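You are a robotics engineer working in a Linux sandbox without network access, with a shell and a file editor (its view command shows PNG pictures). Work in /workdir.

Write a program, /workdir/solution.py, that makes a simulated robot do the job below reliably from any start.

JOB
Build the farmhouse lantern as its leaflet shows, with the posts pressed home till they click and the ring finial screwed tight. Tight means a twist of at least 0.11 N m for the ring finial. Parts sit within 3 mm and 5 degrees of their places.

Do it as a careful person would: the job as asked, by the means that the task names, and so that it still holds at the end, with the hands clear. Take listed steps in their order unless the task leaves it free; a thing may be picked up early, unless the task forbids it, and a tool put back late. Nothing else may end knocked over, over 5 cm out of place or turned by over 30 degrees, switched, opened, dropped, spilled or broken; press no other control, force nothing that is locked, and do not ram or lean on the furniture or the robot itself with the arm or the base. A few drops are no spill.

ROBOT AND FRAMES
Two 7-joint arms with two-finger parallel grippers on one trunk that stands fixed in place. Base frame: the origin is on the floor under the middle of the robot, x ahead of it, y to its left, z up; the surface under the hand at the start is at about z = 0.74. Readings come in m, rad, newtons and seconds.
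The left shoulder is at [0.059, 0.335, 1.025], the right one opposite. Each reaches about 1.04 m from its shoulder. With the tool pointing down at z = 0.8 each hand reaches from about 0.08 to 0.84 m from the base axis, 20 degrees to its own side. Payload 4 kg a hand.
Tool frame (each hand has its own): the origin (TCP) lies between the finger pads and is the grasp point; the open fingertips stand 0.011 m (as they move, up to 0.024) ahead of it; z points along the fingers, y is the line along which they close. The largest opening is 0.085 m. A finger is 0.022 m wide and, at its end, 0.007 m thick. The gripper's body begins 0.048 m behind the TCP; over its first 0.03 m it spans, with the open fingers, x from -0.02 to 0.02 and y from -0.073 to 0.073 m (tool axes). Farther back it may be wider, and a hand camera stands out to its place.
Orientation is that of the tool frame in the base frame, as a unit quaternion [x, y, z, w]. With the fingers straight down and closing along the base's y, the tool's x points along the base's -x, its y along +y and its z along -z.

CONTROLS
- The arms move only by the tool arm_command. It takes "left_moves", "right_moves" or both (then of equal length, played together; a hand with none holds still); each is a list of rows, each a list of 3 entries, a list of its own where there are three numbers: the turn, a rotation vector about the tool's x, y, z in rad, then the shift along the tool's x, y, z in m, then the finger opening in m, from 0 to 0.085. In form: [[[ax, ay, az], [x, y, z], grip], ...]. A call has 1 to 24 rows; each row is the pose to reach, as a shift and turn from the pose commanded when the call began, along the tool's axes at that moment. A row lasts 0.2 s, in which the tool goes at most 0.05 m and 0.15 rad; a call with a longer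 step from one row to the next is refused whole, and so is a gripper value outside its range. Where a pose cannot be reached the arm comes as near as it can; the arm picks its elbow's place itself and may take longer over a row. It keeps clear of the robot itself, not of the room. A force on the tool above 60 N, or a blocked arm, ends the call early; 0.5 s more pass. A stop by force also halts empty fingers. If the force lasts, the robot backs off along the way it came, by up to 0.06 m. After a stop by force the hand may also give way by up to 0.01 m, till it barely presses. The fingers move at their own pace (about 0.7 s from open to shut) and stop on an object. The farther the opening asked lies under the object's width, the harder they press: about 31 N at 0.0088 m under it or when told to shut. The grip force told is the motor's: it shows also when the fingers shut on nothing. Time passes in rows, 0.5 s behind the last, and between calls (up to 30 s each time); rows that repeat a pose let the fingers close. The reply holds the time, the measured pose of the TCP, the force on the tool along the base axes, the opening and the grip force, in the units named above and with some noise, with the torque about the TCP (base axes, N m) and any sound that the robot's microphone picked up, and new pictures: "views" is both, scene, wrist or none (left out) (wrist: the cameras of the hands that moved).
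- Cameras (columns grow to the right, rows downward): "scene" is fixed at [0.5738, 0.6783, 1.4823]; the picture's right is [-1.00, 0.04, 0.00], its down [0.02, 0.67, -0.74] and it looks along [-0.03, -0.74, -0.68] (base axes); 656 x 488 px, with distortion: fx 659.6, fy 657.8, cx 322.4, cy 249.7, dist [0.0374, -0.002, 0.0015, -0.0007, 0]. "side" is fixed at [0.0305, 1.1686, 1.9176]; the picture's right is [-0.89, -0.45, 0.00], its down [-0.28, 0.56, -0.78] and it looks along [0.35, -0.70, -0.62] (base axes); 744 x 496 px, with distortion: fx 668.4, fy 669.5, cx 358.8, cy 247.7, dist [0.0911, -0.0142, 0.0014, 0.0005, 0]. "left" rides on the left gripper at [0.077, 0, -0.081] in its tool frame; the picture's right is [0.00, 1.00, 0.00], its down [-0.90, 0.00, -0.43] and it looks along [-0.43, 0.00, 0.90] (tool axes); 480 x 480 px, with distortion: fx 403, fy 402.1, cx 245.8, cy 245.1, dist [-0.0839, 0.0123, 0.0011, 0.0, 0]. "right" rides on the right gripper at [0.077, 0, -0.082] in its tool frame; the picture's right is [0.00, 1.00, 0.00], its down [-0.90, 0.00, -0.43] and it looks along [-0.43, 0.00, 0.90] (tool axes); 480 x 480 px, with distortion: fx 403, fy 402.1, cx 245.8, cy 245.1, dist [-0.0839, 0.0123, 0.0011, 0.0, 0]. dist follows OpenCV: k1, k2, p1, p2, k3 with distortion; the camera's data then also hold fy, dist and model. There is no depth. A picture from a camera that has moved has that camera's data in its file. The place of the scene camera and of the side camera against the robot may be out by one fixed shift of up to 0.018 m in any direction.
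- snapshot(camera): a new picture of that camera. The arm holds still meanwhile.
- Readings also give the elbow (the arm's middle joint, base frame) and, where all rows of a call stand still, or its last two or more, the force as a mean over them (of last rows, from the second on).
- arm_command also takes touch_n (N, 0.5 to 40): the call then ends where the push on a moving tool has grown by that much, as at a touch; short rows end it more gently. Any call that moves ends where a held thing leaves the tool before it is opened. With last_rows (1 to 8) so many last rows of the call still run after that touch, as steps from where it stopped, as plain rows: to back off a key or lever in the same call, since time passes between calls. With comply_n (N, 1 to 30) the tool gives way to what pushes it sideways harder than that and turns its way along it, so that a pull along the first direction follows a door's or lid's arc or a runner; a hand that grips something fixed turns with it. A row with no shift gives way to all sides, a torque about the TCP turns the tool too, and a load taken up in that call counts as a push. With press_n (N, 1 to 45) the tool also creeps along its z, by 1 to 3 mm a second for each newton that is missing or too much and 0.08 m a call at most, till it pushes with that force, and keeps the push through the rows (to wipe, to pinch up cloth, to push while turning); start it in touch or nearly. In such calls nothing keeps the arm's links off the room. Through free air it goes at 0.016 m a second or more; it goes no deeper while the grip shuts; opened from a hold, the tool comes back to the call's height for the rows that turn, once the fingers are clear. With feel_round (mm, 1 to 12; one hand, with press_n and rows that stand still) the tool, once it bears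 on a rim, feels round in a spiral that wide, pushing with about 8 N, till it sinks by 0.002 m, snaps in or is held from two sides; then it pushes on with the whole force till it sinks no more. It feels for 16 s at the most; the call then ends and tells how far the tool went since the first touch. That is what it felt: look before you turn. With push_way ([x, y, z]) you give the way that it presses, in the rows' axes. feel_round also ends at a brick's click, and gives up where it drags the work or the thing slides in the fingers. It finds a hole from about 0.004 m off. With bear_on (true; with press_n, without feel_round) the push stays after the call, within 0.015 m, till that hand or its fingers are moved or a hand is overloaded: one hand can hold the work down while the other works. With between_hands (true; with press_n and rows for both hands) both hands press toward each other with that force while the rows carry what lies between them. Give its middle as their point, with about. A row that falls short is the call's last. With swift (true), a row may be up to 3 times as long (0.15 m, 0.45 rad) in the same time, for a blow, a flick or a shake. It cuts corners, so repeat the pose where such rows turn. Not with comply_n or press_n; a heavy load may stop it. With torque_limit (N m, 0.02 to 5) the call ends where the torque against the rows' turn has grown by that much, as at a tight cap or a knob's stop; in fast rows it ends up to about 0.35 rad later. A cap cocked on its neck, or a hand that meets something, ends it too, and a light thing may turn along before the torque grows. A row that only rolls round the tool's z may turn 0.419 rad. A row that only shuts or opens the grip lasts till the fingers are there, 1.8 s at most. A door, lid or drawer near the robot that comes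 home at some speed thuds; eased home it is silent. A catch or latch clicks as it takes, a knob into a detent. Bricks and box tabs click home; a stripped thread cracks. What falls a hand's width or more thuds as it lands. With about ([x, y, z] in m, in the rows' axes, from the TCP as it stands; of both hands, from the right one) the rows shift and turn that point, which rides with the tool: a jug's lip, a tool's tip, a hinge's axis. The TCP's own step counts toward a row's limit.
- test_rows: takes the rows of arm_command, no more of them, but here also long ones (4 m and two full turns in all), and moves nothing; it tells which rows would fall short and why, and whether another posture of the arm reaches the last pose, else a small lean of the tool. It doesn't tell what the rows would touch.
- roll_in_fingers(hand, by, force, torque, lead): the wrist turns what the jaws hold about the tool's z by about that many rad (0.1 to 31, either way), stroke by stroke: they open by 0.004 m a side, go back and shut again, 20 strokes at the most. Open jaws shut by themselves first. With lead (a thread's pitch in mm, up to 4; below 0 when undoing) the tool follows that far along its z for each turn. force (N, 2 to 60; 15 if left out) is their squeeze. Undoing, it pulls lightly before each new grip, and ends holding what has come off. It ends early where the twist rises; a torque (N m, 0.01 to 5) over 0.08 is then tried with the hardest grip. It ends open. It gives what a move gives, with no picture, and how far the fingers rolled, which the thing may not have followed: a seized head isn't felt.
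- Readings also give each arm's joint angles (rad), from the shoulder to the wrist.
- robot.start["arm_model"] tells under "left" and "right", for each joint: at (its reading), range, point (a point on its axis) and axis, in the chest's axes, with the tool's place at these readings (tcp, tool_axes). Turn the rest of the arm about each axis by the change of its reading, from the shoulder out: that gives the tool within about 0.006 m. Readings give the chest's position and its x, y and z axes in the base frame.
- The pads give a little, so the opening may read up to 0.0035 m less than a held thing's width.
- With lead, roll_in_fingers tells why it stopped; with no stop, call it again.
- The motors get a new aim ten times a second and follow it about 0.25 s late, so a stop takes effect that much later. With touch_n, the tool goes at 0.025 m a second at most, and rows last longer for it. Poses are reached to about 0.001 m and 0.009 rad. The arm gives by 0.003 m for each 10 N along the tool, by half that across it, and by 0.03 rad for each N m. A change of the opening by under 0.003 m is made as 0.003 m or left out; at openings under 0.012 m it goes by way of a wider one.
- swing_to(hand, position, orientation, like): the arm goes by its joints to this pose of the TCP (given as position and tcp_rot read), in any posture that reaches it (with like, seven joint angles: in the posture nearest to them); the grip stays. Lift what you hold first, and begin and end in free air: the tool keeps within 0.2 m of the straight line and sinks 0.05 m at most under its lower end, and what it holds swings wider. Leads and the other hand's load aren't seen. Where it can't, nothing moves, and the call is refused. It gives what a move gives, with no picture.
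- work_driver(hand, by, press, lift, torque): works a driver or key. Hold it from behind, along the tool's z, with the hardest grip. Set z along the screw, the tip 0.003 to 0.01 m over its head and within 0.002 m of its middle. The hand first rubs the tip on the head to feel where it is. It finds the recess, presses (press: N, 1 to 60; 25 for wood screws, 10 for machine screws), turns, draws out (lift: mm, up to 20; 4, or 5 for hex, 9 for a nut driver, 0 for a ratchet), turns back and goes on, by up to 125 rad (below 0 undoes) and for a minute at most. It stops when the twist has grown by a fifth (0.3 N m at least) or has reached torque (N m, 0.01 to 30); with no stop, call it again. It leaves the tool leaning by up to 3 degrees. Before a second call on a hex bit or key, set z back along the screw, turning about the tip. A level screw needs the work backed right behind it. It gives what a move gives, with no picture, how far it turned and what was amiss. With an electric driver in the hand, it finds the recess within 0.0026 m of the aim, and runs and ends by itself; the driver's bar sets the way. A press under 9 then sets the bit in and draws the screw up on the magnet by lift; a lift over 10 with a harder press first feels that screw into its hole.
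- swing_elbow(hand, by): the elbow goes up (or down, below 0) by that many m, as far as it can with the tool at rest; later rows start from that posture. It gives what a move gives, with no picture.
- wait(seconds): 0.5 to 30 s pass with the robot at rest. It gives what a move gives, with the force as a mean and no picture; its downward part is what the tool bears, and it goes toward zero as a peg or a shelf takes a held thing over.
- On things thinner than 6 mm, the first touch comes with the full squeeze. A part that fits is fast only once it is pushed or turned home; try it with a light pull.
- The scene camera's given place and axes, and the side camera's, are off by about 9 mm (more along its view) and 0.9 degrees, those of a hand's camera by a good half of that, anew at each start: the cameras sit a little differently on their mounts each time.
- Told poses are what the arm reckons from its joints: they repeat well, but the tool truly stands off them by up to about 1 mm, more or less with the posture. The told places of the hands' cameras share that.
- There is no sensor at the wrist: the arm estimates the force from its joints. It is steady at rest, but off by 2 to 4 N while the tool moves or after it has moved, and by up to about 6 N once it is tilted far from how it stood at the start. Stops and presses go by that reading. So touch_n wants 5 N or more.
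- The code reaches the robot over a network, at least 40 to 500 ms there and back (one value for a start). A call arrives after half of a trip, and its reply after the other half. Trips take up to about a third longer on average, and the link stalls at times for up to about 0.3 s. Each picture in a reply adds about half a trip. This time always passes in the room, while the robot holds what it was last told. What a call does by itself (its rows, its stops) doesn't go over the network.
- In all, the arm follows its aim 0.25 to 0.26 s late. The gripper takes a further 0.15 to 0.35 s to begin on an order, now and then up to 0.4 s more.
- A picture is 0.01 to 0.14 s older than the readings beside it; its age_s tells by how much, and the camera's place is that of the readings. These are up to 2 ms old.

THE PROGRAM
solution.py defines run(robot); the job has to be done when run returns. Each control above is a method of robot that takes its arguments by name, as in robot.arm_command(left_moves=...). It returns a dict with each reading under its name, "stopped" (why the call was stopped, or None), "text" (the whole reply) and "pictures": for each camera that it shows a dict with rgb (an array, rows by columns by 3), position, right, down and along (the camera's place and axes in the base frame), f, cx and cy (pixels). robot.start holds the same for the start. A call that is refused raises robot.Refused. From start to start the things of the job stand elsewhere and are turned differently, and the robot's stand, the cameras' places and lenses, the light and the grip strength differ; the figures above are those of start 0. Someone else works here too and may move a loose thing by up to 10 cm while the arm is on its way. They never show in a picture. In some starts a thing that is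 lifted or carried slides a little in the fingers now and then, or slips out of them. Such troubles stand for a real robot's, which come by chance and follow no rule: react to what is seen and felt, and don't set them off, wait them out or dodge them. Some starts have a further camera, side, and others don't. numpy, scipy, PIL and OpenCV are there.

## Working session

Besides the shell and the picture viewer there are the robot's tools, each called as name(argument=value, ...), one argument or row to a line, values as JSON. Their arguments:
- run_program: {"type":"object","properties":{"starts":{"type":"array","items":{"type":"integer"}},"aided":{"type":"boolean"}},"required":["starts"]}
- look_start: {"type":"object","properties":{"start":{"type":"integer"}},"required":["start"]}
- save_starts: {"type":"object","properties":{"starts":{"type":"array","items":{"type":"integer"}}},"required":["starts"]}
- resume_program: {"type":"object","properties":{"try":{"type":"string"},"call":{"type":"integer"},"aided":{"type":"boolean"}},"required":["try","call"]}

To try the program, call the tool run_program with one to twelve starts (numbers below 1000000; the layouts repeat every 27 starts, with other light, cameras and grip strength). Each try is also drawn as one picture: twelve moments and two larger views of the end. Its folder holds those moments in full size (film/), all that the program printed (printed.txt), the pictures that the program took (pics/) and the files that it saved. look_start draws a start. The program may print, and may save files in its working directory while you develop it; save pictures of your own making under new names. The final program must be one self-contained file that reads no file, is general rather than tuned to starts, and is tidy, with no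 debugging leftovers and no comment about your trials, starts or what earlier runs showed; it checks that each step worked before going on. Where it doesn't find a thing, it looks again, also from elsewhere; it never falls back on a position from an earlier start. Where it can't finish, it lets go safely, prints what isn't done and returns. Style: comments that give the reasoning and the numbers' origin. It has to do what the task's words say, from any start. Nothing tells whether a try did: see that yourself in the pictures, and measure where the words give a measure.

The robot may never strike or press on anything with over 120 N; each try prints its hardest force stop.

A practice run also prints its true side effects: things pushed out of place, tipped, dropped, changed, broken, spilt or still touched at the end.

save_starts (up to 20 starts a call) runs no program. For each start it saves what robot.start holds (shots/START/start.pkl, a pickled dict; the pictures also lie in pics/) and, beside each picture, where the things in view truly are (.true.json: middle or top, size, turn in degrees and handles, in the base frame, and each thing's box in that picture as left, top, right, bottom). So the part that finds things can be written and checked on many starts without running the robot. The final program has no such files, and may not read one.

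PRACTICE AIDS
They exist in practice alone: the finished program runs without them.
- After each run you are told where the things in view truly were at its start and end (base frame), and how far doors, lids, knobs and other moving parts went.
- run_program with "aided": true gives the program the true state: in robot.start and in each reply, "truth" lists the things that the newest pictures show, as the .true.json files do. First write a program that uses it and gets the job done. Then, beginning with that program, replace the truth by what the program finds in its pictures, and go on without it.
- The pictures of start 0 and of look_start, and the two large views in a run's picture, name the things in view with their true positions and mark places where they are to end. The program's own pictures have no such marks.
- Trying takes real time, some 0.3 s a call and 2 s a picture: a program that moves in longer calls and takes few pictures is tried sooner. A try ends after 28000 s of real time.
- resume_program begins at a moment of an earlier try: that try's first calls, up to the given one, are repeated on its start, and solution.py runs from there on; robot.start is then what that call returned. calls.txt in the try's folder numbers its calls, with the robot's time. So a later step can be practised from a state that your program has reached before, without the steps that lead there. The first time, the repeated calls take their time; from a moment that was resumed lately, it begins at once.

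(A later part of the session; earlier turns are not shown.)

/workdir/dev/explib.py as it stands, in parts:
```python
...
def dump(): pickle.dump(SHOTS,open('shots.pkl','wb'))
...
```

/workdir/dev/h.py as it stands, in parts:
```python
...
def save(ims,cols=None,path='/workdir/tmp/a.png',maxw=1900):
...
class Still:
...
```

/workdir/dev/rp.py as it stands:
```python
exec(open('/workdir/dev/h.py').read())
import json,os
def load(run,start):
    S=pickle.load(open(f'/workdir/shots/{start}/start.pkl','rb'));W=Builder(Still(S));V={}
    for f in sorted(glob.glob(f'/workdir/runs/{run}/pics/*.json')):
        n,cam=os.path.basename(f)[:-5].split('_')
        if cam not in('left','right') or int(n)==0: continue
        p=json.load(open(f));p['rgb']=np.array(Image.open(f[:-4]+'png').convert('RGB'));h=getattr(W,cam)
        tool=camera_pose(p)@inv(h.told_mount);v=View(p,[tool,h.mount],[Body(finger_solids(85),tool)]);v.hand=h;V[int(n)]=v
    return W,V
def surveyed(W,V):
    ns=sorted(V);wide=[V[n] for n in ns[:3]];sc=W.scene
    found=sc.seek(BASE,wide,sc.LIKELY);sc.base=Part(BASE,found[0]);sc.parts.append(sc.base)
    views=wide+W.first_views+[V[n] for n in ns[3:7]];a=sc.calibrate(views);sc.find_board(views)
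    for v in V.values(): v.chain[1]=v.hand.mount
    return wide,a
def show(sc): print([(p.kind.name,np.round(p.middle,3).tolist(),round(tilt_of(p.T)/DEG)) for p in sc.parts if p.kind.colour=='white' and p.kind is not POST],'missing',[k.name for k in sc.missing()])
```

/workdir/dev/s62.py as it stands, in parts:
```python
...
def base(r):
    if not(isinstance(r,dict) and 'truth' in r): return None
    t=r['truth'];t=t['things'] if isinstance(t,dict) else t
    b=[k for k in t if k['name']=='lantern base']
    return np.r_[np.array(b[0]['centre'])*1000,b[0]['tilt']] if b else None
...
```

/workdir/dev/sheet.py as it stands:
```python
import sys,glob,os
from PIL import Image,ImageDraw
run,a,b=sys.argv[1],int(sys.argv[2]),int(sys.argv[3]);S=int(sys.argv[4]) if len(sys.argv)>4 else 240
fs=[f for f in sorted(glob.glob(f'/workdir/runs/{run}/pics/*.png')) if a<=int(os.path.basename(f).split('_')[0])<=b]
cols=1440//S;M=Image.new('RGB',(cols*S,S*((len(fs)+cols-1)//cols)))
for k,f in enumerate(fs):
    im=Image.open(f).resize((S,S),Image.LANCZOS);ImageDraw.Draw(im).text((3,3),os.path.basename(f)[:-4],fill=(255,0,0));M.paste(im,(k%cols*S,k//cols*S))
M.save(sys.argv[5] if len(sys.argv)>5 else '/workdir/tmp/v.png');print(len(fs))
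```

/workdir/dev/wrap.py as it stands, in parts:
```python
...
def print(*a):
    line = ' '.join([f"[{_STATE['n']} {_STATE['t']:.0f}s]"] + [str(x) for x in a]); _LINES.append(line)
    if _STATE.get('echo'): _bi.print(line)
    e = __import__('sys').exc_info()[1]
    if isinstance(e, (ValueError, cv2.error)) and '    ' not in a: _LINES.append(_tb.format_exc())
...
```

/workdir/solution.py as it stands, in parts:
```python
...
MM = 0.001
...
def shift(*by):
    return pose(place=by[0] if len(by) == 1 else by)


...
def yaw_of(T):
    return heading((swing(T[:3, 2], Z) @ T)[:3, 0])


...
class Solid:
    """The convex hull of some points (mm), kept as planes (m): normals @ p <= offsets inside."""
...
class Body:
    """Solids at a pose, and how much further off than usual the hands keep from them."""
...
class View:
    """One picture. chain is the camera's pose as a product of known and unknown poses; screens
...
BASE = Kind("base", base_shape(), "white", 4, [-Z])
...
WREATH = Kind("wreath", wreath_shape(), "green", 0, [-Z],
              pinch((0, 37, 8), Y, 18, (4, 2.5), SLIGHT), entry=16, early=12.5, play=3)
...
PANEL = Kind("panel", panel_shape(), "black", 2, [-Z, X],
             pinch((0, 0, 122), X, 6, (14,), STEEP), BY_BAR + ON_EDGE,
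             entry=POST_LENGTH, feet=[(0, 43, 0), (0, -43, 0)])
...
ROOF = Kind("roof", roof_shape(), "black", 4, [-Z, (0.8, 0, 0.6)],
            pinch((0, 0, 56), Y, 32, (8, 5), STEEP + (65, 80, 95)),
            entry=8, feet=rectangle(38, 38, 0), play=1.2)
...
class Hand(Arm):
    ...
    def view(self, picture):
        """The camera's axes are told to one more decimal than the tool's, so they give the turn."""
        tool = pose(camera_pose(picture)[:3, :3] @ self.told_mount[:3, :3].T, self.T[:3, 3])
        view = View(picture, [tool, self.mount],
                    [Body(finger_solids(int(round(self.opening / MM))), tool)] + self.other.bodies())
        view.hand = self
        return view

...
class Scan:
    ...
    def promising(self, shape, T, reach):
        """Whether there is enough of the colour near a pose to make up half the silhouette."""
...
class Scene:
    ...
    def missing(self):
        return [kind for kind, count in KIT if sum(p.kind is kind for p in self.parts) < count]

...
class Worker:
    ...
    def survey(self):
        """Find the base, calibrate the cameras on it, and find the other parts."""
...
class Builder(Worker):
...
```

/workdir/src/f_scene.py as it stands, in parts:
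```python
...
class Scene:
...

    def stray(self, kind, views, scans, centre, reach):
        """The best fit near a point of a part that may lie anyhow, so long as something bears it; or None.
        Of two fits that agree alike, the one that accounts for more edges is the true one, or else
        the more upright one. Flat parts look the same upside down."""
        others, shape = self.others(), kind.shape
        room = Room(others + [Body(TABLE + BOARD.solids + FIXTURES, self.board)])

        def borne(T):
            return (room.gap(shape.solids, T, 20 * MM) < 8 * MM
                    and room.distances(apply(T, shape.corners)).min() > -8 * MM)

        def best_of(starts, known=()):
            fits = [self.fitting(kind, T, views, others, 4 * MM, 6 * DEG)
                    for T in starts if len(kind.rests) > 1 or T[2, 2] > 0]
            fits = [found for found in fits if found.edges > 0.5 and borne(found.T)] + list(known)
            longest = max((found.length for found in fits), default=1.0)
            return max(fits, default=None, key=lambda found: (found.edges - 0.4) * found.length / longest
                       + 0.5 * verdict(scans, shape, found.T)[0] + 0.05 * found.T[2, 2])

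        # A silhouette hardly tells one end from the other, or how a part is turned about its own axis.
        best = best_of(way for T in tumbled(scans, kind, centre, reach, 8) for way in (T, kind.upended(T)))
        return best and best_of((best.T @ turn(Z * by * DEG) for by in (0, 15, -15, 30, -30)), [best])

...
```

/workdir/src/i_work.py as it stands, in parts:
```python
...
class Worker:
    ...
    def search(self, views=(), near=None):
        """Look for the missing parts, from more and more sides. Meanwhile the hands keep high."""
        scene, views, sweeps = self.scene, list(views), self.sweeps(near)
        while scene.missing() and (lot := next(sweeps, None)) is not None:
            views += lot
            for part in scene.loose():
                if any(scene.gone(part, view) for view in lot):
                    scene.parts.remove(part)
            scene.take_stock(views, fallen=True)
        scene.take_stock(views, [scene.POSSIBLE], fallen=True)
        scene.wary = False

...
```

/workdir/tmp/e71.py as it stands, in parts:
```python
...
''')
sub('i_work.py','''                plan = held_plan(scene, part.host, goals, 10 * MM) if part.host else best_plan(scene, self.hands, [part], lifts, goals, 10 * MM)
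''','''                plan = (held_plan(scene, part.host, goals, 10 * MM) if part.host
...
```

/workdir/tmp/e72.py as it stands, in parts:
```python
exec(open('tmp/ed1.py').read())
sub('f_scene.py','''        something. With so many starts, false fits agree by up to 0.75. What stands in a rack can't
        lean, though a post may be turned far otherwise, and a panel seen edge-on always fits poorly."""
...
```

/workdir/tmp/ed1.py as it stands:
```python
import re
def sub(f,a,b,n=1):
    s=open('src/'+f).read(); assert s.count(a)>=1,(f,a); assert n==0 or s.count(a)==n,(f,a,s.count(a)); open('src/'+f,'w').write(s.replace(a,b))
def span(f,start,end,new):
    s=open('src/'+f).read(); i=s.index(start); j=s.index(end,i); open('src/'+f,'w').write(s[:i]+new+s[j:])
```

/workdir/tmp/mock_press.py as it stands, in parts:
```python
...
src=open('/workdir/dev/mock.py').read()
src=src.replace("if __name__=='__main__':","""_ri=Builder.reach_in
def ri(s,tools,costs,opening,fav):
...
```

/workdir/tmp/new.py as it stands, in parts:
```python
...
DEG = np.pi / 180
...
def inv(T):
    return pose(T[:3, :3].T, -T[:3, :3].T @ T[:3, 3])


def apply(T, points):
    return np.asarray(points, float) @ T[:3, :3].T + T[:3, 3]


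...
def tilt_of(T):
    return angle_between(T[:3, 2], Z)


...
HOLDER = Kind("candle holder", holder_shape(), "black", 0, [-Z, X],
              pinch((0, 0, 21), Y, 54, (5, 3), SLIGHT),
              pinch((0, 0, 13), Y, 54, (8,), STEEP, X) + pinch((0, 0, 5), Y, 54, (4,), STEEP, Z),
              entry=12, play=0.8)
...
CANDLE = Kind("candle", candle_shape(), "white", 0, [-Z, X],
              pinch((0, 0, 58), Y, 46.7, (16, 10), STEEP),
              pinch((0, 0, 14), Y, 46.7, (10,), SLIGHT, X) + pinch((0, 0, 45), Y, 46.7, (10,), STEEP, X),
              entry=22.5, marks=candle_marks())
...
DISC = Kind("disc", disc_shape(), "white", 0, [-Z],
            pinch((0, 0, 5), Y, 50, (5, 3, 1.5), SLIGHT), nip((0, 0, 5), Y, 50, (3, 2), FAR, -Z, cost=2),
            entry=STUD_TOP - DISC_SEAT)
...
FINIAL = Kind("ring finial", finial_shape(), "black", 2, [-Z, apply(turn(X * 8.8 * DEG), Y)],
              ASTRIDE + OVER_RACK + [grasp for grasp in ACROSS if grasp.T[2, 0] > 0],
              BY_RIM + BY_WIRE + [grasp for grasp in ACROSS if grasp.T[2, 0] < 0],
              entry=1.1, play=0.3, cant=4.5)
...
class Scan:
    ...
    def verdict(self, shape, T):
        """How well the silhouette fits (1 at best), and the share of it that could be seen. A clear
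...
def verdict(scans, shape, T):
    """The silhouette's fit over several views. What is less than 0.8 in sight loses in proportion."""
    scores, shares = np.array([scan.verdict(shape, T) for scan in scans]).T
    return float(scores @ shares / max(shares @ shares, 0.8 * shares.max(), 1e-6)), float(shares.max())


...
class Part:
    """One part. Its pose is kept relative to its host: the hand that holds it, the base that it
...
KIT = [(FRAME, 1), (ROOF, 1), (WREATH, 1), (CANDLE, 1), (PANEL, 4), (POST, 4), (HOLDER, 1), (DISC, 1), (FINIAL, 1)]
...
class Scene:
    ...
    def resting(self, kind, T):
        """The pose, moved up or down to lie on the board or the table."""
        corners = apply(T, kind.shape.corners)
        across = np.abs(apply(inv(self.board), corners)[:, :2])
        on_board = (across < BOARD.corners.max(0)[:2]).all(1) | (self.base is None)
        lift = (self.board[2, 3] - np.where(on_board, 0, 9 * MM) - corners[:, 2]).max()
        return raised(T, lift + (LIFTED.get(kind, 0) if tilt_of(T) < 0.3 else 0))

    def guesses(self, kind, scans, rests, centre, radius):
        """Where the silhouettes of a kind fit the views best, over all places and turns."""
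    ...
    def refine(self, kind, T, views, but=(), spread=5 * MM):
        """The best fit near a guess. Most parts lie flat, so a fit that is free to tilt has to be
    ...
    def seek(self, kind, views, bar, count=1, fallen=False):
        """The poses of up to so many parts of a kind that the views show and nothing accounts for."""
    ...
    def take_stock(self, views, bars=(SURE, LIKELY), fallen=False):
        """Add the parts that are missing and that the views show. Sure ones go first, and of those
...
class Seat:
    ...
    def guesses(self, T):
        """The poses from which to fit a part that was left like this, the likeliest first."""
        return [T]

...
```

View /workdir/tmp/v1.png

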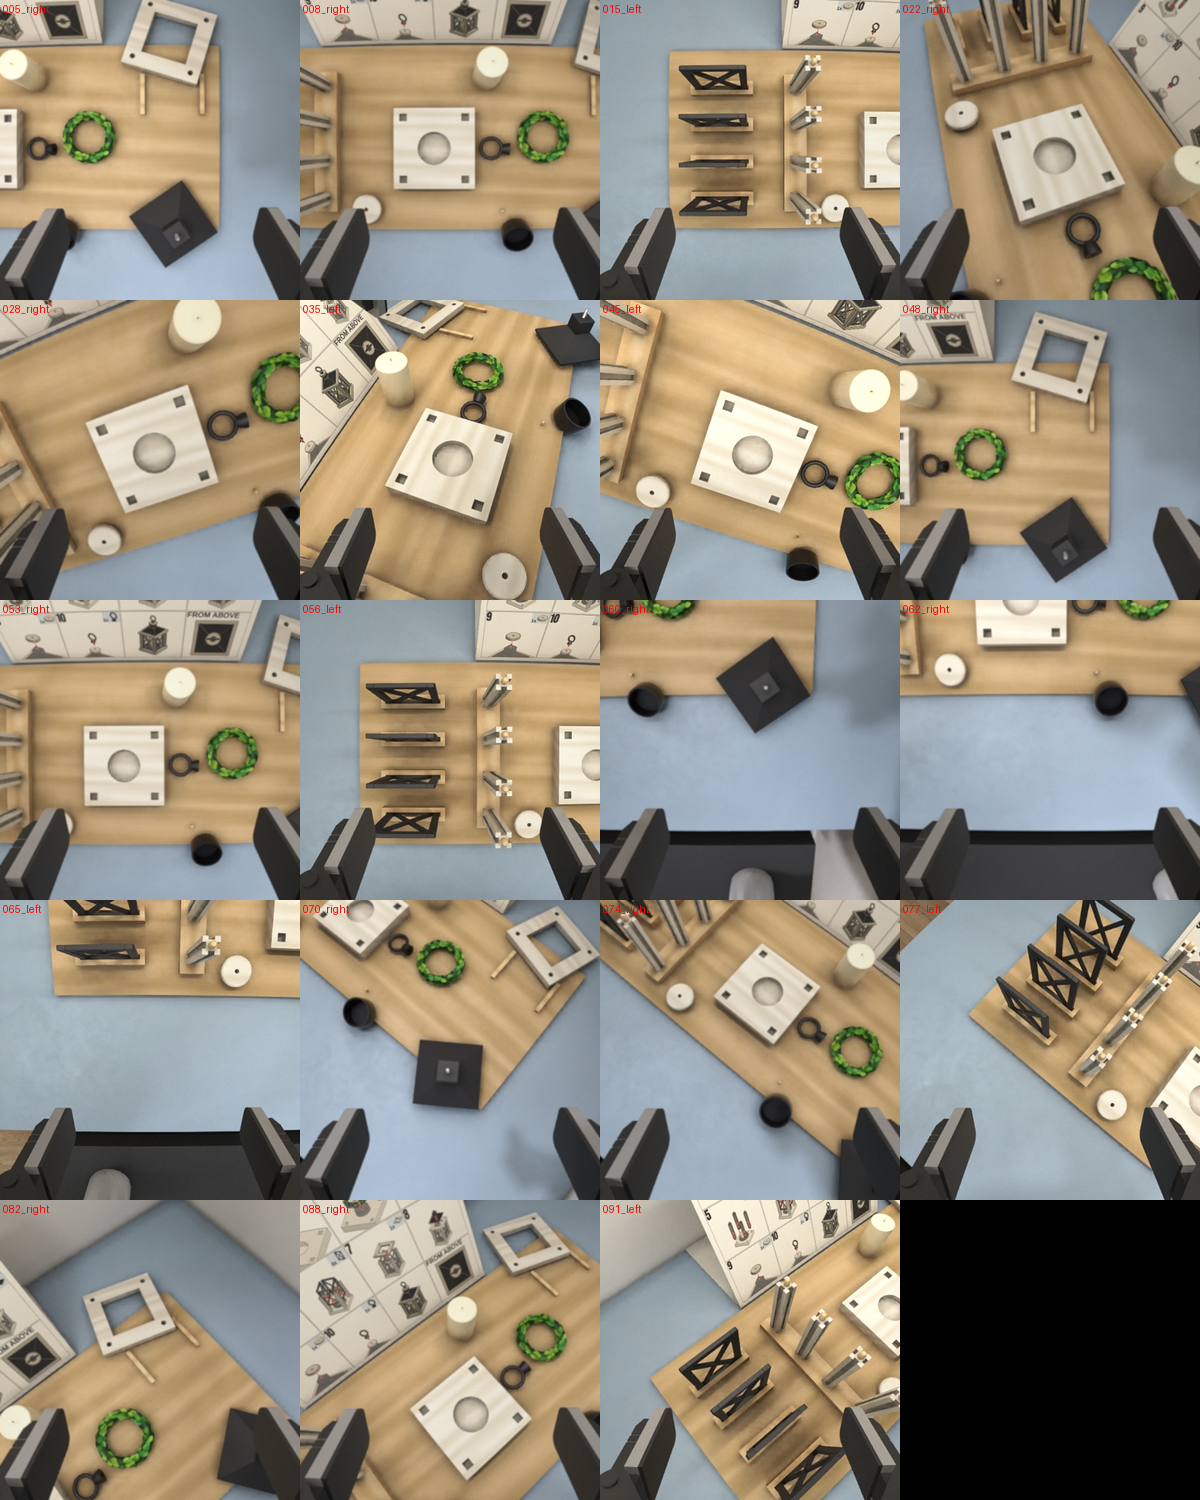

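```bash
cd /workdir && cat > dev/s69.py <<'EOF'
exec(open('/workdir/dev/rp.py').read())
import time
W,V=load('036_start361',361);wide,a=surveyed(W,V);sc=W.scene;print(a)
def judged(kind,views,fallen=False,count=1):
    rests = kind.rests if fallen or kind is FINIAL else kind.rests[:1]
    scans = sc.scans(views, kind)
    fits = [sc.refine(kind, sc.resting(kind, T), views) for T in sc.guesses(kind, scans, rests, sc.board[:3, 3], 0.65)[:2 * count + 3]]
    for T,e,l in fits: print('  ',kind.name,np.round(apply(T,kind.shape.middle),3),round(tilt_of(T)/DEG),np.round(verdict(scans,kind.shape,T),2),round(e,2),round(l))
judged(CANDLE,wide);judged(DISC,wide)
for kind,count in KIT[:3]:
    sc.parts += [Part(kind, T) for T in sc.seek(kind, wide, sc.SURE, count)]
print([p.kind.name for p in sc.parts])
judged(CANDLE,wide);judged(DISC,wide)
sc.parts=[sc.base];sc.take_stock(wide)
for p in list(sc.parts):
    if p.kind in (CANDLE,DISC): sc.parts.remove(p)
ns=sorted(V);views=[]
for k in range(4):
    views+=[V[n] for n in ns[7+3*k:10+3*k]];print(k)
    judged(CANDLE,views,True);judged(DISC,views,True)
EOF
time OMP_NUM_THREADS=1 python3 dev/s69.py; python3 dev/sheet.py 036_start361 170 260 300 tmp/v2.png
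```

```text
0.975328947368421
   candle [ 0.738 -0.107  0.787] 0 [0.7  0.88] 0.78 303
   candle [ 0.743 -0.11   0.788] 0 [0.58 0.82] 0.38 315
   candle [ 0.743 -0.098  0.787] 0 [0.48 0.82] 0.38 292
   candle [0.656 0.16  0.788] 0 [0.33 1.  ] 0.27 287
   candle [ 0.798 -0.392  0.787] 0 [0.46 1.  ] 0.32 167
   disc [0.506 0.102 0.761] 0 [0.88 0.78] 0.64 317
   disc [ 0.74  -0.108  0.761] 0 [0.22 1.  ] 0.45 450
   disc [0.665 0.151 0.761] 0 [0.21 1.  ] 0.28 442
   disc [ 0.764 -0.071  0.761] 0 [0.06 0.83] 0.28 413
   disc [0.584 0.159 0.761] 0 [0.22 1.  ] 0.31 437
['base', 'top frame', 'roof', 'wreath']
   candle [ 0.738 -0.107  0.787] 0 [0.7  0.88] 0.78 303
   candle [ 0.743 -0.11   0.788] 0 [0.58 0.82] 0.38 315
   candle [ 0.743 -0.098  0.787] 0 [0.48 0.82] 0.38 292
   candle [0.656 0.16  0.788] 0 [0.33 1.  ] 0.27 287
   candle [0.579 0.16  0.787] 0 [0.29 1.  ] 0.29 287
   disc [0.506 0.102 0.761] 0 [0.88 0.78] 0.64 317
   disc [ 0.74  -0.108  0.761] 0 [0.22 1.  ] 0.45 450
   disc [0.665 0.151 0.761] 0 [0.21 1.  ] 0.28 442
   disc [ 0.764 -0.071  0.761] 0 [0.06 0.83] 0.28 413
   disc [0.584 0.159 0.761] 0 [0.22 1.  ] 0.31 437
0
   candle [ 0.738 -0.106  0.787] 0 [0.75 0.96] 0.79 269
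   candle [ 0.749 -0.113  0.788] 0 [0.42 0.82] 0.22 283
   candle [ 0.733 -0.106  0.772] 90 [0.29 0.95] 0.26 294
   candle [ 0.733 -0.106  0.772] 90 [0.29 0.95] 0.26 294
   candle [ 0.752 -0.113  0.772] 90 [0.33 0.8 ] 0.37 298
   disc [0.506 0.102 0.761] 0 [0.93 0.81] 0.61 228
   disc [ 0.755 -0.117  0.761] 0 [0.21 0.99] 0.27 442
   disc [ 0.75  -0.083  0.761] 0 [0.27 1.  ] 0.13 393
   disc [ 0.742 -0.096  0.761] 0 [0.27 1.  ] 0.23 440
1
   candle [ 0.738 -0.106  0.787] 0 [0.75 0.96] 0.79 269
   candle [0.505 0.105 0.788] 0 [0.53 1.  ] 0.35 436
   candle [0.504 0.078 0.788] 0 [0.27 1.  ] 0.19 434
   candle [ 0.749 -0.113  0.788] 0 [0.42 0.82] 0.22 283
   candle [ 0.733 -0.106  0.772] 90 [0.29 0.95] 0.26 294
   disc [0.506 0.102 0.761] 0 [0.94 1.  ] 0.72 710
   disc [ 0.755 -0.117  0.761] 0 [0.21 0.99] 0.27 442
   disc [ 0.75  -0.083  0.761] 0 [0.27 1.  ] 0.13 393
   disc [ 0.742 -0.096  0.761] 0 [0.27 1.  ] 0.23 440
2
   candle [ 0.738 -0.106  0.787] 0 [0.7  0.96] 0.76 464
   candle [0.499 0.113 0.783] 7 [0.44 1.  ] 0.35 722
   candle [0.506 0.104 0.788] 0 [0.55 1.  ] 0.38 757
   candle [0.502 0.074 0.787] 0 [0.27 1.  ] 0.21 733
   candle [ 0.746 -0.108  0.787] 0 [0.6  0.86] 0.34 467
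   disc [0.506 0.102 0.761] 0 [0.95 1.  ] 0.75 1147
   disc [ 0.757 -0.11   0.761] 0 [0.32 0.97] 0.24 646
   disc [ 0.755 -0.117  0.761] 0 [0.26 0.99] 0.22 671
   disc [ 0.75  -0.083  0.761] 0 [0.2 1. ] 0.14 600
   disc [0.506 0.102 0.761] 0 [0.95 1.  ] 0.77 1099
3
   candle [ 0.738 -0.106  0.787] 0 [0.67 0.96] 0.82 817
   candle [0.499 0.113 0.783] 7 [0.45 1.  ] 0.36 750
   candle [ 0.748 -0.137  0.772] 90 [0.16 0.95] 0.21 929
   candle [ 0.748 -0.137  0.772] 90 [0.16 0.95] 0.21 929
   candle [0.506 0.104 0.788] 0 [0.55 1.  ] 0.38 789
   disc [0.506 0.102 0.761] 0 [0.95 1.  ] 0.75 1222
   disc [ 0.756 -0.109  0.761] 0 [0.2  0.98] 0.22 1100
   disc [ 0.755 -0.117  0.761] 0 [0.22 0.99] 0.18 1113
   disc [ 0.765 -0.134  0.761] 0 [0.05 0.86] 0.2 1182
   disc [ 0.765 -0.187  0.761] 0 [-0.06  0.86] 0.13 1320
14
real	1m16.909s
user	1m16.514s
sys	0m0.124s
```

View /workdir/tmp/v2.png

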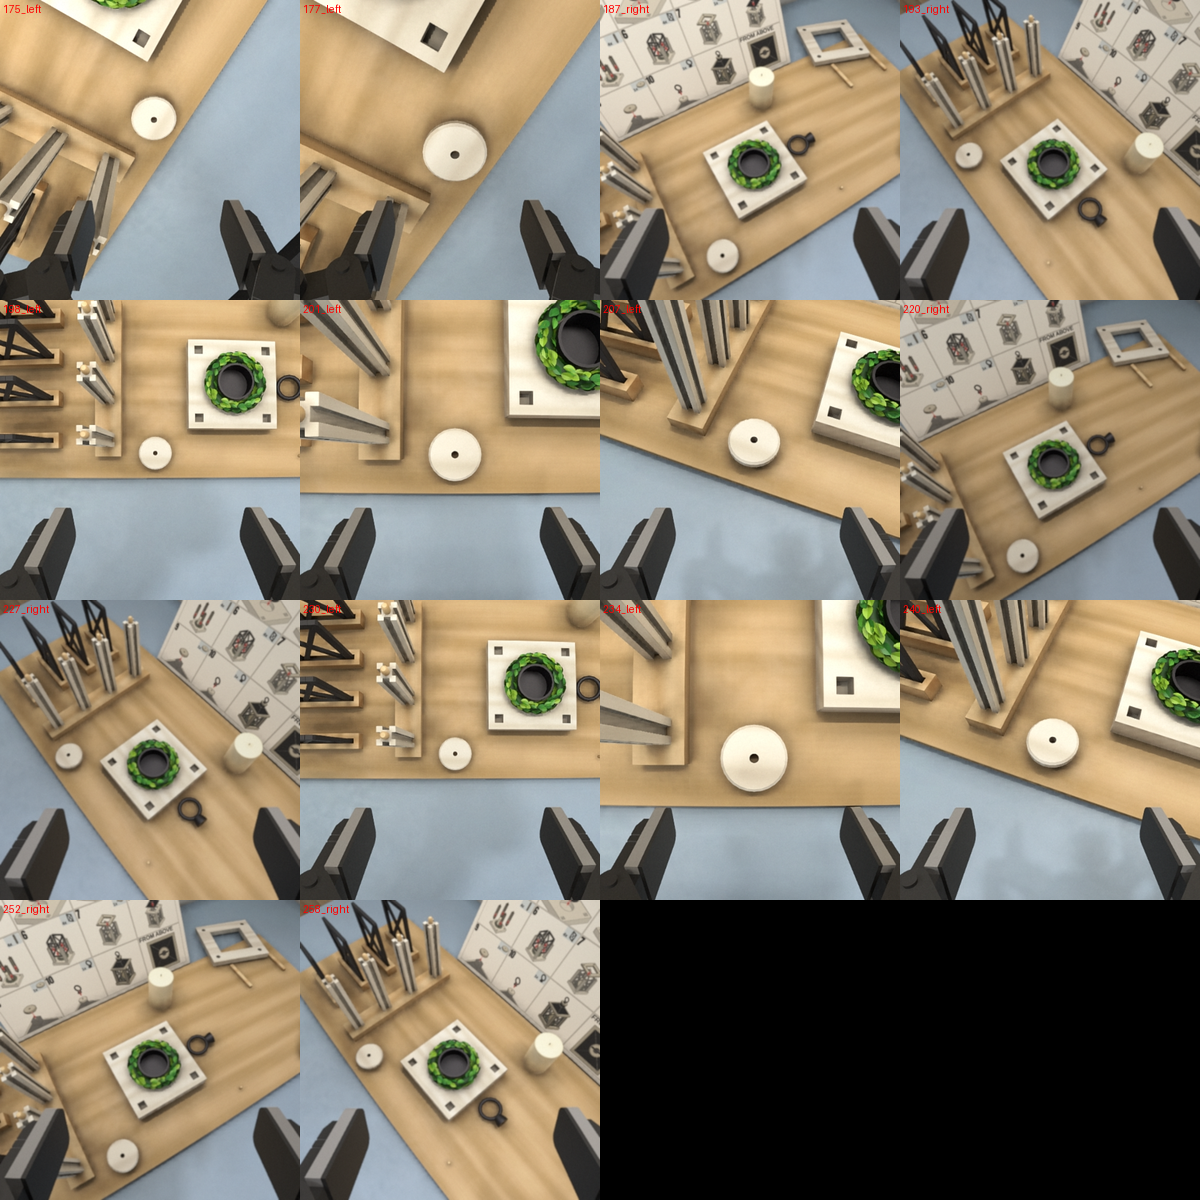

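```bash
cd /workdir && cmp solution.py old/solution_036.py && cat > tmp/dbg_tail.py <<'EOF'


def run(robot):
    import pickle
    W = Builder(robot)
    sc = W.scene
    ts, gone = Scene.take_stock, Scene.gone
    def show():
        print(np.round(sc.board[:3, 3], 3), round(yaw_of(sc.board) / DEG, 1),
              [(p.kind.name, np.round(p.middle, 3).tolist(), round(tilt_of(p.T) / DEG)) for p in sc.parts
               if p.kind not in (PANEL, WREATH, ROOF, BASE)], 'missing', [k.name for k in sc.missing()])
    def take_stock(self, views, *a, **k):
        ts(self, views, *a, **k)
        show()
        pickle.dump(([(v.picture, v.T, [(b.T, [s.corners for s in b.solids]) for b in v.screens]) for v in views], sc.board, sc.base.T),
                    open(f'dbg{len(views)}_{int(bool(k))}.pkl', 'wb'))
    def gone2(self, part, view):
        g = gone(self, part, view)
        if g:
            print('gone', part.kind.name, np.round(part.middle, 3))
        return g
    Scene.take_stock, Scene.gone = take_stock, gone2
    W.survey()
EOF
cat old/solution_036.py tmp/dbg_tail.py > solution.py
```

```text
(no output)
```

run_program(
  starts=[361],
)

```text
start 361: the program ran to its end; ended at 220 s after 71 calls; force stops 0; side effects: none; picture: runs/038_start361/film.png
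truly, at the start (base frame, m): candle holder middle [0.459, -0.157, 0.761], turned -154.0 degrees; boxwood candle ring middle [0.63, -0.205, 0.757], turned -90.0 degrees; pillar candle middle [0.737, -0.105, 0.788], turned -173.0 degrees; cross panel middle [0.525, 0.305, 0.813], turned -90.0 degrees; cross panel middle [0.59, 0.305, 0.813], turned -90.0 degrees; cross panel middle [0.655, 0.305, 0.813], turned -90.0 degrees; cross panel middle [0.72, 0.305, 0.813], turned -90.0 degrees; top frame middle [0.804, -0.346, 0.754], turned 73.0 degrees; lantern roof middle [0.477, -0.352, 0.79], turned -145.0 degrees; roof disc middle [0.505, 0.103, 0.762], turned -90.0 degrees; corner post middle [0.525, 0.175, 0.83], turned -90.0 degrees; corner post middle [0.59, 0.175, 0.83], turned -90.0 degrees; corner post middle [0.655, 0.175, 0.83], turned -90.0 degrees; corner post middle [0.72, 0.175, 0.83], turned -90.0 degrees; ring finial middle [0.61, -0.118, 0.756], turned 177.0 degrees; lantern base middle [0.61, -0.015, 0.761], turned -90.0 degrees
truly, at the end (base frame, m): candle holder middle [0.459, -0.157, 0.761], turned -154.0 degrees; boxwood candle ring middle [0.63, -0.205, 0.757], turned -90.0 degrees; pillar candle middle [0.737, -0.105, 0.788], turned -173.0 degrees; cross panel middle [0.525, 0.305, 0.813], turned -90.0 degrees; cross panel middle [0.59, 0.305, 0.813], turned -90.0 degrees; cross panel middle [0.655, 0.305, 0.813], turned -90.0 degrees; cross panel middle [0.72, 0.305, 0.813], turned -90.0 degrees; top frame middle [0.804, -0.346, 0.754], turned 73.0 degrees; lantern roof middle [0.477, -0.352, 0.79], turned -145.0 degrees; roof disc middle [0.505, 0.103, 0.762], turned -90.0 degrees; corner post middle [0.525, 0.175, 0.83], turned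 -90.0 degrees; corner post middle [0.59, 0.175, 0.83], turned -90.0 degrees; corner post middle [0.655, 0.175, 0.83], turned -90.0 degrees; corner post middle [0.72, 0.175, 0.83], turned -90.0 degrees; ring finial middle [0.61, -0.118, 0.756], turned 177.0 degrees; lantern base middle [0.61, -0.015, 0.761], turned -90.0 degrees
[ 0.631 -0.015  0.749] -0.0 [('top frame', [0.804, -0.347, 0.754], 5), ('candle', [0.505, 0.103, 0.793], 2), ('post', [0.591, 0.175, 0.828], 0), ('post', [0.656, 0.175, 0.828], 0), ('post', [0.525, 0.175, 0.829], 0), ('post', [0.721, 0.174, 0.828], 0), ('ring finial', [0.61, -0.119, 0.755], 99), ('candle holder', [0.458, -0.158, 0.762], 15)] missing ['disc']
[ 0.631 -0.015  0.749] -0.0 [('top frame', [0.804, -0.347, 0.754], 5), ('candle', [0.505, 0.103, 0.793], 2), ('post', [0.591, 0.175, 0.828], 0), ('post', [0.656, 0.175, 0.828], 0), ('post', [0.525, 0.175, 0.829], 0), ('post', [0.721, 0.174, 0.828], 0), ('ring finial', [0.61, -0.119, 0.755], 99), ('candle holder', [0.458, -0.158, 0.762], 15)] missing ['disc']
[ 0.631 -0.015  0.749] -0.0 [('top frame', [0.804, -0.347, 0.754], 5), ('candle', [0.505, 0.103, 0.793], 2), ('post', [0.591, 0.175, 0.828], 0), ('post', [0.656, 0.175, 0.828], 0), ('post', [0.525, 0.175, 0.829], 0), ('post', [0.721, 0.174, 0.828], 0), ('ring finial', [0.61, -0.119, 0.755], 99), ('candle holder', [0.458, -0.158, 0.762], 15)] missing ['disc']
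[ 0.631 -0.015  0.749] -0.0 [('top frame', [0.804, -0.347, 0.754], 5), ('candle', [0.505, 0.103, 0.793], 2), ('post', [0.591, 0.175, 0.828], 0), ('post', [0.656, 0.175, 0.828], 0), ('post', [0.525, 0.175, 0.829], 0), ('post', [0.721, 0.174, 0.828], 0), ('ring finial', [0.61, -0.119, 0.755], 99), ('candle holder', [0.458, -0.158, 0.762], 15)] missing ['disc']
[ 0.631 -0.015  0.749] -0.0 [('top frame', [0.804, -0.347, 0.754], 5), ('candle', [0.505, 0.103, 0.793], 2), ('post', [0.591, 0.175, 0.828], 0), ('post', [0.656, 0.175, 0.828], 0), ('post', [0.525, 0.175, 0.829], 0), ('post', [0.721, 0.174, 0.828], 0), ('ring finial', [0.61, -0.119, 0.755], 99), ('candle holder', [0.458, -0.158, 0.762], 15)] missing ['disc']
[ 0.631 -0.015  0.749] -0.0 [('top frame', [0.804, -0.347, 0.754], 5), ('candle', [0.505, 0.103, 0.793], 2), ('post', [0.591, 0.175, 0.828], 0), ('post', [0.656, 0.175, 0.828], 0), ('post', [0.525, 0.175, 0.829], 0), ('post', [0.721, 0.174, 0.828], 0), ('ring finial', [0.61, -0.119, 0.755], 99), ('candle holder', [0.458, -0.158, 0.762], 15)] missing ['disc']
```

```bash
cd /workdir && cp old/solution_036.py solution.py && ls runs/038_start361 && cat > dev/s70.py <<'EOF'
exec(open('/workdir/dev/rp.py').read())
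S=pickle.load(open(f'/workdir/shots/361/start.pkl','rb'));W=Builder(Still(S));sc=W.scene
def ld(f):
    vs,board,base=pickle.load(open('/workdir/runs/038_start361/'+f,'rb'))
    return [View(p,[T],[Body([Solid(c/MM) for c in cs],B) for B,cs in scr]) for p,T,scr in vs],board,base
wide,sc.board,bT=ld('dbg3_0.pkl');sc.base=Part(BASE,bT);sc.parts=[sc.base]
def judged(kind,views,fallen=False,count=1):
    rests = kind.rests if fallen or kind is FINIAL else kind.rests[:1]
    scans = sc.scans(views, kind)
    fits = [sc.refine(kind, sc.resting(kind, T), views) for T in sc.guesses(kind, scans, rests, sc.board[:3, 3], 0.65)[:2 * count + 3]]
    for T,e,l in fits: print('  ',kind.name,np.round(apply(T,kind.shape.middle),3),round(tilt_of(T)/DEG),np.round(verdict(scans,kind.shape,T),2),round(e,2),round(l))
if __name__=='__main__':
  judged(CANDLE,wide);judged(DISC,wide)
  T=shift(0.737,-0.105,0.749)
  scans=sc.scans(wide,CANDLE)
  print([s.verdict(CANDLE.shape,T) for s in scans],sc.refine(CANDLE,T,wide)[1:])
  print([s.promising(CANDLE.shape,T,0.03) for s in scans])
  save([np.hstack([s.view.picture['rgb'],np.repeat(((s.signs+1)*127).astype(np.uint8)[...,None],3,2)]) for s in scans],1,maxw=1000)
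EOF
time OMP_NUM_THREADS=1 python3 dev/s70.py; grep -n "def save" -A10 dev/h.py
```

```text
calls.txt
dbg12_1.pkl
dbg3_0.pkl
dbg3_1.pkl
dbg6_1.pkl
dbg9_1.pkl
film
film.png
pics
printed.txt
solution.py
   candle [ 0.738 -0.106  0.787] 0 [0.7  0.89] 0.78 306
   candle [ 0.743 -0.109  0.788] 0 [0.59 0.82] 0.38 312
   candle [0.664 0.159 0.788] 0 [0.33 1.  ] 0.26 296
   candle [ 0.743 -0.095  0.787] 0 [0.45 0.82] 0.29 290
   candle [ 0.797 -0.393  0.787] 0 [0.46 1.  ] 0.32 165
   disc [0.506 0.102 0.761] 0 [0.88 0.79] 0.66 323
   disc [0.672 0.162 0.761] 0 [0.22 1.  ] 0.35 438
   disc [ 0.741 -0.108  0.761] 0 [0.23 1.  ] 0.41 449
   disc [0.576 0.154 0.761] 0 [0.17 1.  ] 0.28 440
   disc [ 0.764 -0.07   0.761] 0 [0.05 0.82] 0.28 411
[(0.46622925996780396, 0.8013504147529602), (0.7077886462211609, 0.8930841684341431), (0.0, 0.0)] (np.float64(0.7778845498799896), np.float64(302.58129044007484))
[np.True_, np.True_, False]
22:def save(ims,cols=None,path='/workdir/tmp/a.png',maxw=1900):
23-    cols=cols or len(ims); rows=[]
24-    for k in range(0,len(ims),cols):
25-        r=ims[k:k+cols];H=max(o.shape[0] for o in r)
26-        rows.append(np.hstack([np.pad(o,((0,H-o.shape[0]+2),(0,2),(0,0))) for o in r]))
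27-    W=max(r.shape[1] for r in rows)
28-    M=np.vstack([np.pad(r,((0,0),(0,W-r.shape[1]),(0,0))) for r in rows])
29-    f=min(1,maxw/M.shape[1],1500/M.shape[0])
30-    if f<1: M=cv2.resize(M,None,fx=f,fy=f,interpolation=cv2.INTER_AREA)
31-    Image.fromarray(M).save(path)
32-class Still:
real	0m4.292s
user	0m4.027s
sys	0m0.103s
```

```bash
cd /workdir && cat > dev/s71.py <<'EOF'
__name__='x'
exec(open('/workdir/dev/s70.py').read())
for v in wide:
    h=W.right if v is not wide[2] else W.left
    v.chain=[v.T@inv(h.mount),h.mount]
for bar in (sc.SURE,sc.LIKELY):
    for kind,count in KIT:
        lacking = count - sum(p.kind is kind for p in sc.parts)
        if lacking:
            if kind in (CANDLE,DISC): judged(kind,wide)
            sc.parts += [Part(kind, T) for T in sc.seek(kind, wide, bar, lacking, False)]
            print(bar,kind.name,[np.round(p.middle,3).tolist() for p in sc.parts if p.kind is kind])
EOF
time OMP_NUM_THREADS=1 python3 dev/s71.py; sed -n 55,135p src/b_view.py; cat dev/h.py | head -21
```

```text
1.45 top frame [[0.804, -0.347, 0.754]]
1.45 roof [[0.477, -0.353, 0.789]]
1.45 wreath [[0.63, -0.206, 0.757]]
   candle [ 0.738 -0.106  0.787] 0 [0.7  0.89] 0.78 304
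   candle [ 0.743 -0.109  0.788] 0 [0.59 0.82] 0.35 312
   candle [0.664 0.159 0.788] 0 [0.33 1.  ] 0.24 298
   candle [ 0.743 -0.095  0.787] 0 [0.45 0.82] 0.29 290
   candle [0.505 0.103 0.793] 2 [0.83 0.54] 0.66 147
1.45 candle [[0.505, 0.103, 0.793]]
1.45 panel [[0.656, 0.305, 0.813], [0.721, 0.305, 0.813]]
1.45 post [[0.591, 0.175, 0.828], [0.656, 0.174, 0.828], [0.525, 0.175, 0.829], [0.721, 0.175, 0.828]]
1.45 candle holder []
   disc [ 0.741 -0.108  0.761] 0 [0.23 1.  ] 0.4 447
   disc [ 0.764 -0.07   0.761] 0 [0.05 0.82] 0.28 411
   disc [ 0.748 -0.087  0.761] 0 [0.26 1.  ] 0.14 449
1.45 disc []
1.45 ring finial [[0.61, -0.119, 0.755]]
1.15 panel [[0.656, 0.305, 0.813], [0.721, 0.305, 0.813], [0.526, 0.305, 0.813], [0.591, 0.304, 0.813]]
1.15 candle holder [[0.458, -0.158, 0.762]]
   disc [ 0.741 -0.108  0.761] 0 [0.23 1.  ] 0.4 447
   disc [ 0.764 -0.07   0.761] 0 [0.05 0.82] 0.28 411
   disc [ 0.748 -0.087  0.761] 0 [0.26 1.  ] 0.14 449
1.15 disc []
    padded = np.pad(flat, ((0, -len(flat) % 1024), (0, 0))).reshape(-1, 1024, 2)
    values = cv2.remap(image, padded, None, cv2.INTER_LINEAR, borderMode=cv2.BORDER_REPLICATE)
    return values.reshape((-1,) + image.shape[2:])[:len(flat)].reshape(pixels.shape[:-1] + image.shape[2:])


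class View:
    """One picture. chain is the camera's pose as a product of known and unknown poses; screens
    are the bodies of the robot as they stood when it was taken."""

    def __init__(self, picture, chain, screens=()):
        self.picture, self.chain, self.screens = picture, list(chain), list(screens)
        self.focal = np.array([picture["f"], picture.get("fy", picture["f"])])
        self.centre = np.array([picture["cx"], picture["cy"]])
        self.dist = np.asarray(picture.get("dist", np.zeros(5)), float)
        self.size = np.array(picture["rgb"].shape[1::-1])

    @cached_property
    def image(self):
        return cv2.GaussianBlur(self.picture["rgb"].astype(np.float32), (0, 0), 0.6)

    @cached_property
    def colours(self):
        return colours(self.image)

    @property
    def T(self):
        return product(self.chain)

    def pixels(self, points):
        """Camera frame to pixels, by OpenCV's lens model. What is behind or far aside lands far out."""
        p = np.clip(points[..., :2] / np.maximum(points[..., 2:], 1e-3), -1.5, 1.5)
        x, y = p[..., 0], p[..., 1]
        k1, k2, p1, p2, k3 = self.dist
        r2 = x * x + y * y
        radial = 1 + r2 * (k1 + r2 * (k2 + r2 * k3))
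        bent = np.stack([x * radial + 2 * p1 * x * y + p2 * (r2 + 2 * x * x),
                         y * radial + p1 * (r2 + 2 * y * y) + 2 * p2 * x * y], -1)
        return bent * self.focal + self.centre

    def project(self, points):
        return self.pixels(apply(inv(self.T), points))

    def inside(self, pixels, border=3):
        return ((pixels > border) & (pixels < self.size - 1 - border)).all(-1)

    def on_plane(self, pixels, z):
        """The points at height z that these pixels look at."""
        K = np.array([[self.focal[0], 0, self.centre[0]], [0, self.focal[1], self.centre[1]], [0, 0, 1]])
        flat = cv2.undistortPoints(np.asarray(pixels, float).reshape(-1, 1, 2), K, self.dist)[:, 0]
        T = self.T
        rays = np.c_[flat, np.ones(len(flat))] @ T[:3, :3].T
        return T[:3, 3] + rays * ((z - T[2, 3]) / np.minimum(rays[:, 2], -1e-3))[:, None]

    def hidden(self, points, bodies):
        """Which of these points (base frame) lie behind the robot or one of the bodies."""
        eye = self.T[:3, 3]
        hidden = np.zeros(len(points), bool)
        for body in self.screens + list(bodies):
            back = inv(body.T)
            local, lens = apply(back, points), apply(back, eye)
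            for solid in body.solids:
                if solid.distance(lens) > 3 * MM:
                    hidden |= solid.hides(lens, local, 0.8 * MM)
        return hidden


class Sight:
    """One shape in one view. chain leads from the shape's frame to the camera's; others are
    the bodies that may stand in front of it."""

    FAINT = 2.5  # grey levels per pixel; the grain alone gives up to about 2

    def __init__(self, view, shape, chain, others=()):
        self.view, self.shape, self.chain, self.others = view, shape, chain, others
        depth = max(product(chain)[2, 3], 0.05)
        self.grain = max(1.0, shape.leaves * view.focal[0] / depth)   # pixels that count as one
        self.choose()

    @cached_property
    def image(self):
        if not self.shape.leaves:
import sys,pickle,glob,time
import numpy as np
np.set_printoptions(precision=3,suppress=True,linewidth=170)
for _f in sorted(glob.glob('/workdir/src/[a-z]_*.py')): exec(compile(open(_f).read(),_f,'exec'),globals())
from PIL import Image
def six(T): s=to_six(T); return np.r_[s[:3]/DEG,s[3:]/MM]
def draw(view,sights,scale=2,crop=None,gamma=0.8,rgb=None):
    im=(255*((view.picture['rgb'] if rgb is None else rgb)/255.)**gamma).astype(np.uint8)
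    im=cv2.resize(im,None,fx=scale,fy=scale,interpolation=cv2.INTER_CUBIC)
    pts=[]
    for s in sights:
        if s.view is not view or not len(s.samples): continue
        s.measure(2.2)
        for a,o,c in zip(s.at,s.offset,s.clear):
            col=(0,255,0) if abs(o)<1.2 and c>0.25 else (255,0,0)
            cv2.circle(im,tuple(np.round(((a+0.5)*scale-0.5)*16).astype(int)),12,col,-1,cv2.LINE_AA,4)
        pts.append(s.at)
    if crop=='auto' and pts:
        p=np.vstack(pts);lo=np.maximum(p.min(0)-12,0).astype(int);hi=(p.max(0)+12).astype(int);crop=(lo[0],lo[1],hi[0],hi[1])
    if crop and crop!='auto': im=im[crop[1]*scale:crop[3]*scale,crop[0]*scale:crop[2]*scale]
    return im
real	0m32.685s
user	0m31.977s
sys	0m0.050s
```

```bash
cd /workdir && python3 - <<'EOF'
exec(open('tmp/ed1.py').read())
sub('f_scene.py','''    def stray(self, kind, views, scans, centre, reach):''','''    def mistaken(self, part, views):
        """From above, candle and disc are both white rounds of 50 mm. Whether a part is one of the two,
        and views that have it in sight don't bear it out."""
        if part.kind not in (CANDLE, DISC):
            return False
        T, edges, _ = self.refine(part.kind, part.T, views, [part])
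        score, share = verdict(self.scans(views, part.kind, part), part.kind.shape, T)
        return share > 0.6 and score + edges < self.LIKELY

    def stray(self, kind, views, scans, centre, reach):''')
sub('i_work.py','''                if any(scene.gone(part, view) for view in lot):
                    scene.parts.remove(part)''','''                if any(scene.gone(part, view) for view in lot) or scene.mistaken(part, views):
                    scene.parts.remove(part)''')
EOF
cat > dev/s72.py <<'EOF'
__name__='x'
exec(open('/workdir/dev/s70.py').read())
def chained(vs):
    for v in vs: v.chain=[v.T@inv(W.right.mount),W.right.mount]
    return vs
chained(wide);sc.take_stock(wide);show(sc)
allv=chained(ld('dbg12_1.pkl')[0])
W.sweeps=lambda near=None:(print('lot',k) or allv[3*k:3*k+3] for k in range(4))
W.search();show(sc)
# the swapped state, with the pictures of the first recovery
W2,V=load('036_start361',361);surveyed(W2,V)
for dT in (shift(0.741,-0.108,0.757),shift(0.764,-0.12,0.757),shift(0.737,-0.105,0.818)):
    sc.parts=[p for p in sc.parts if p.kind not in (CANDLE,DISC)]+[Part(DISC,dT)]
    for p in sc.parts:
        if p.kind is HOLDER: p.local=sc.base.T@shift(-12*MM*Z)
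        if p.kind is WREATH: p.local=sc.base.T
    W.sweeps=lambda near=None:(print('lot',k) or l for k,l in enumerate([[V[198]]]+[allv[3*k:3*k+3] for k in range(4)]))
    W.search([V[187],V[193],V[177]]);show(sc)
EOF
cat > dev/s73.py <<'EOF'
exec(open('/workdir/dev/rp.py').read())
import re
for run in sorted(glob.glob('/workdir/runs/03[56]_start*')):
    name=os.path.basename(run);st=int(name.split('start')[1])
    if not os.path.exists(f'/workdir/shots/{st}/start.pkl'): print('no shot',st);continue
EOF
time OMP_NUM_THREADS=1 python3 dev/s72.py; python3 dev/s73.py
```

```text
Still running in the background as job /tmp/bash_jobs.1000/50748f189657 (pid 16826).
```

```bash
cd /workdir; cat /tmp/bash_jobs.1000/50748f189657/stdout /tmp/bash_jobs.1000/50748f189657/stderr; ps aux --sort=-%cpu | head -5 | cut -c1-160
```

```text
USER       PID %CPU %MEM    VSZ   RSS TTY      STAT START   TIME COMMAND
root         1  0.4  0.4  69768 16524 ?        S<Ll Dec26   5:38 /process_api --firecracker-init --addr 0.0.0.0:2024 --max-ws-buffer-size 32768 --block-local-co
root     16391  0.1  0.0      0     0 ?        I    05:52   0:03 [kdamond.0]
```

```bash
cd /workdir && kill -INT 16831; sleep 2; cat /tmp/bash_jobs.1000/50748f189657/stdout | cut -c1-400; tail -5 /tmp/bash_jobs.1000/50748f189657/stderr; kill -- -$(cat /tmp/bash_jobs.1000/50748f189657/pid) 2>/dev/null
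```

```text
[('base', [0.61, -0.016, 0.761], 0), ('top frame', [0.804, -0.347, 0.754], 5), ('candle', [0.505, 0.103, 0.793], 2)] missing ['disc']
lot 0
lot 1
[('base', [0.61, -0.016, 0.761], 0), ('top frame', [0.804, -0.347, 0.754], 5), ('candle', [0.738, -0.106, 0.787], 0), ('disc', [0.506, 0.102, 0.761], 0)] missing []
lot 0
[('base', [0.61, -0.016, 0.761], 0), ('top frame', [0.804, -0.347, 0.754], 5), ('disc', [0.505, 0.103, 0.761], 0), ('candle', [0.738, -0.106, 0.788], 0)] missing []
lot 0
[('base', [0.61, -0.016, 0.761], 0), ('top frame', [0.804, -0.347, 0.754], 5), ('disc', [0.505, 0.103, 0.761], 0), ('candle', [0.738, -0.106, 0.788], 0)] missing []
lot 0
lot 1
lot 2
lot 3
lot 4
no shot 324
no shot 325
no shot 328
no shot 329
no shot 331
no shot 336
no shot 340
no shot 342
no shot 343
no shot 345
no shot 347
no shot 349
no shot 353
no shot 354
no shot 357
no shot 359
no shot 360
no shot 362
no shot 364
no shot 365
no shot 366
no shot 368
no shot 371
KeyboardInterrupt

real	9m52.908s
user	9m42.252s
sys	0m0.908s
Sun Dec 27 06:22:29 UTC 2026
```

save_starts(
  starts=[353,354,357,359,360,362,364,365,366,368,371],
)

```text
shots/353: start.pkl, pics/000_scene.true.json, pics/000_right.true.json, pics/000_left.true.json, pics/000_side.true.json
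shots/354: start.pkl, pics/000_scene.true.json, pics/000_right.true.json, pics/000_left.true.json, pics/000_side.true.json
shots/357: start.pkl, pics/000_scene.true.json, pics/000_right.true.json, pics/000_left.true.json, pics/000_side.true.json
shots/359: start.pkl, pics/000_scene.true.json, pics/000_right.true.json, pics/000_left.true.json, pics/000_side.true.json
shots/360: start.pkl, pics/000_scene.true.json, pics/000_right.true.json, pics/000_left.true.json, pics/000_side.true.json
shots/362: start.pkl, pics/000_scene.true.json, pics/000_right.true.json, pics/000_left.true.json, pics/000_side.true.json
shots/364: start.pkl, pics/000_scene.true.json, pics/000_right.true.json, pics/000_left.true.json, pics/000_side.true.json
shots/365: start.pkl, pics/000_scene.true.json, pics/000_right.true.json, pics/000_left.true.json, pics/000_side.true.json
shots/366: start.pkl, pics/000_scene.true.json, pics/000_right.true.json, pics/000_left.true.json, pics/000_side.true.json
shots/368: start.pkl, pics/000_scene.true.json, pics/000_right.true.json, pics/000_left.true.json, pics/000_side.true.json
shots/371: start.pkl, pics/000_scene.true.json, pics/000_right.true.json, pics/000_left.true.json, pics/000_side.true.json
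```

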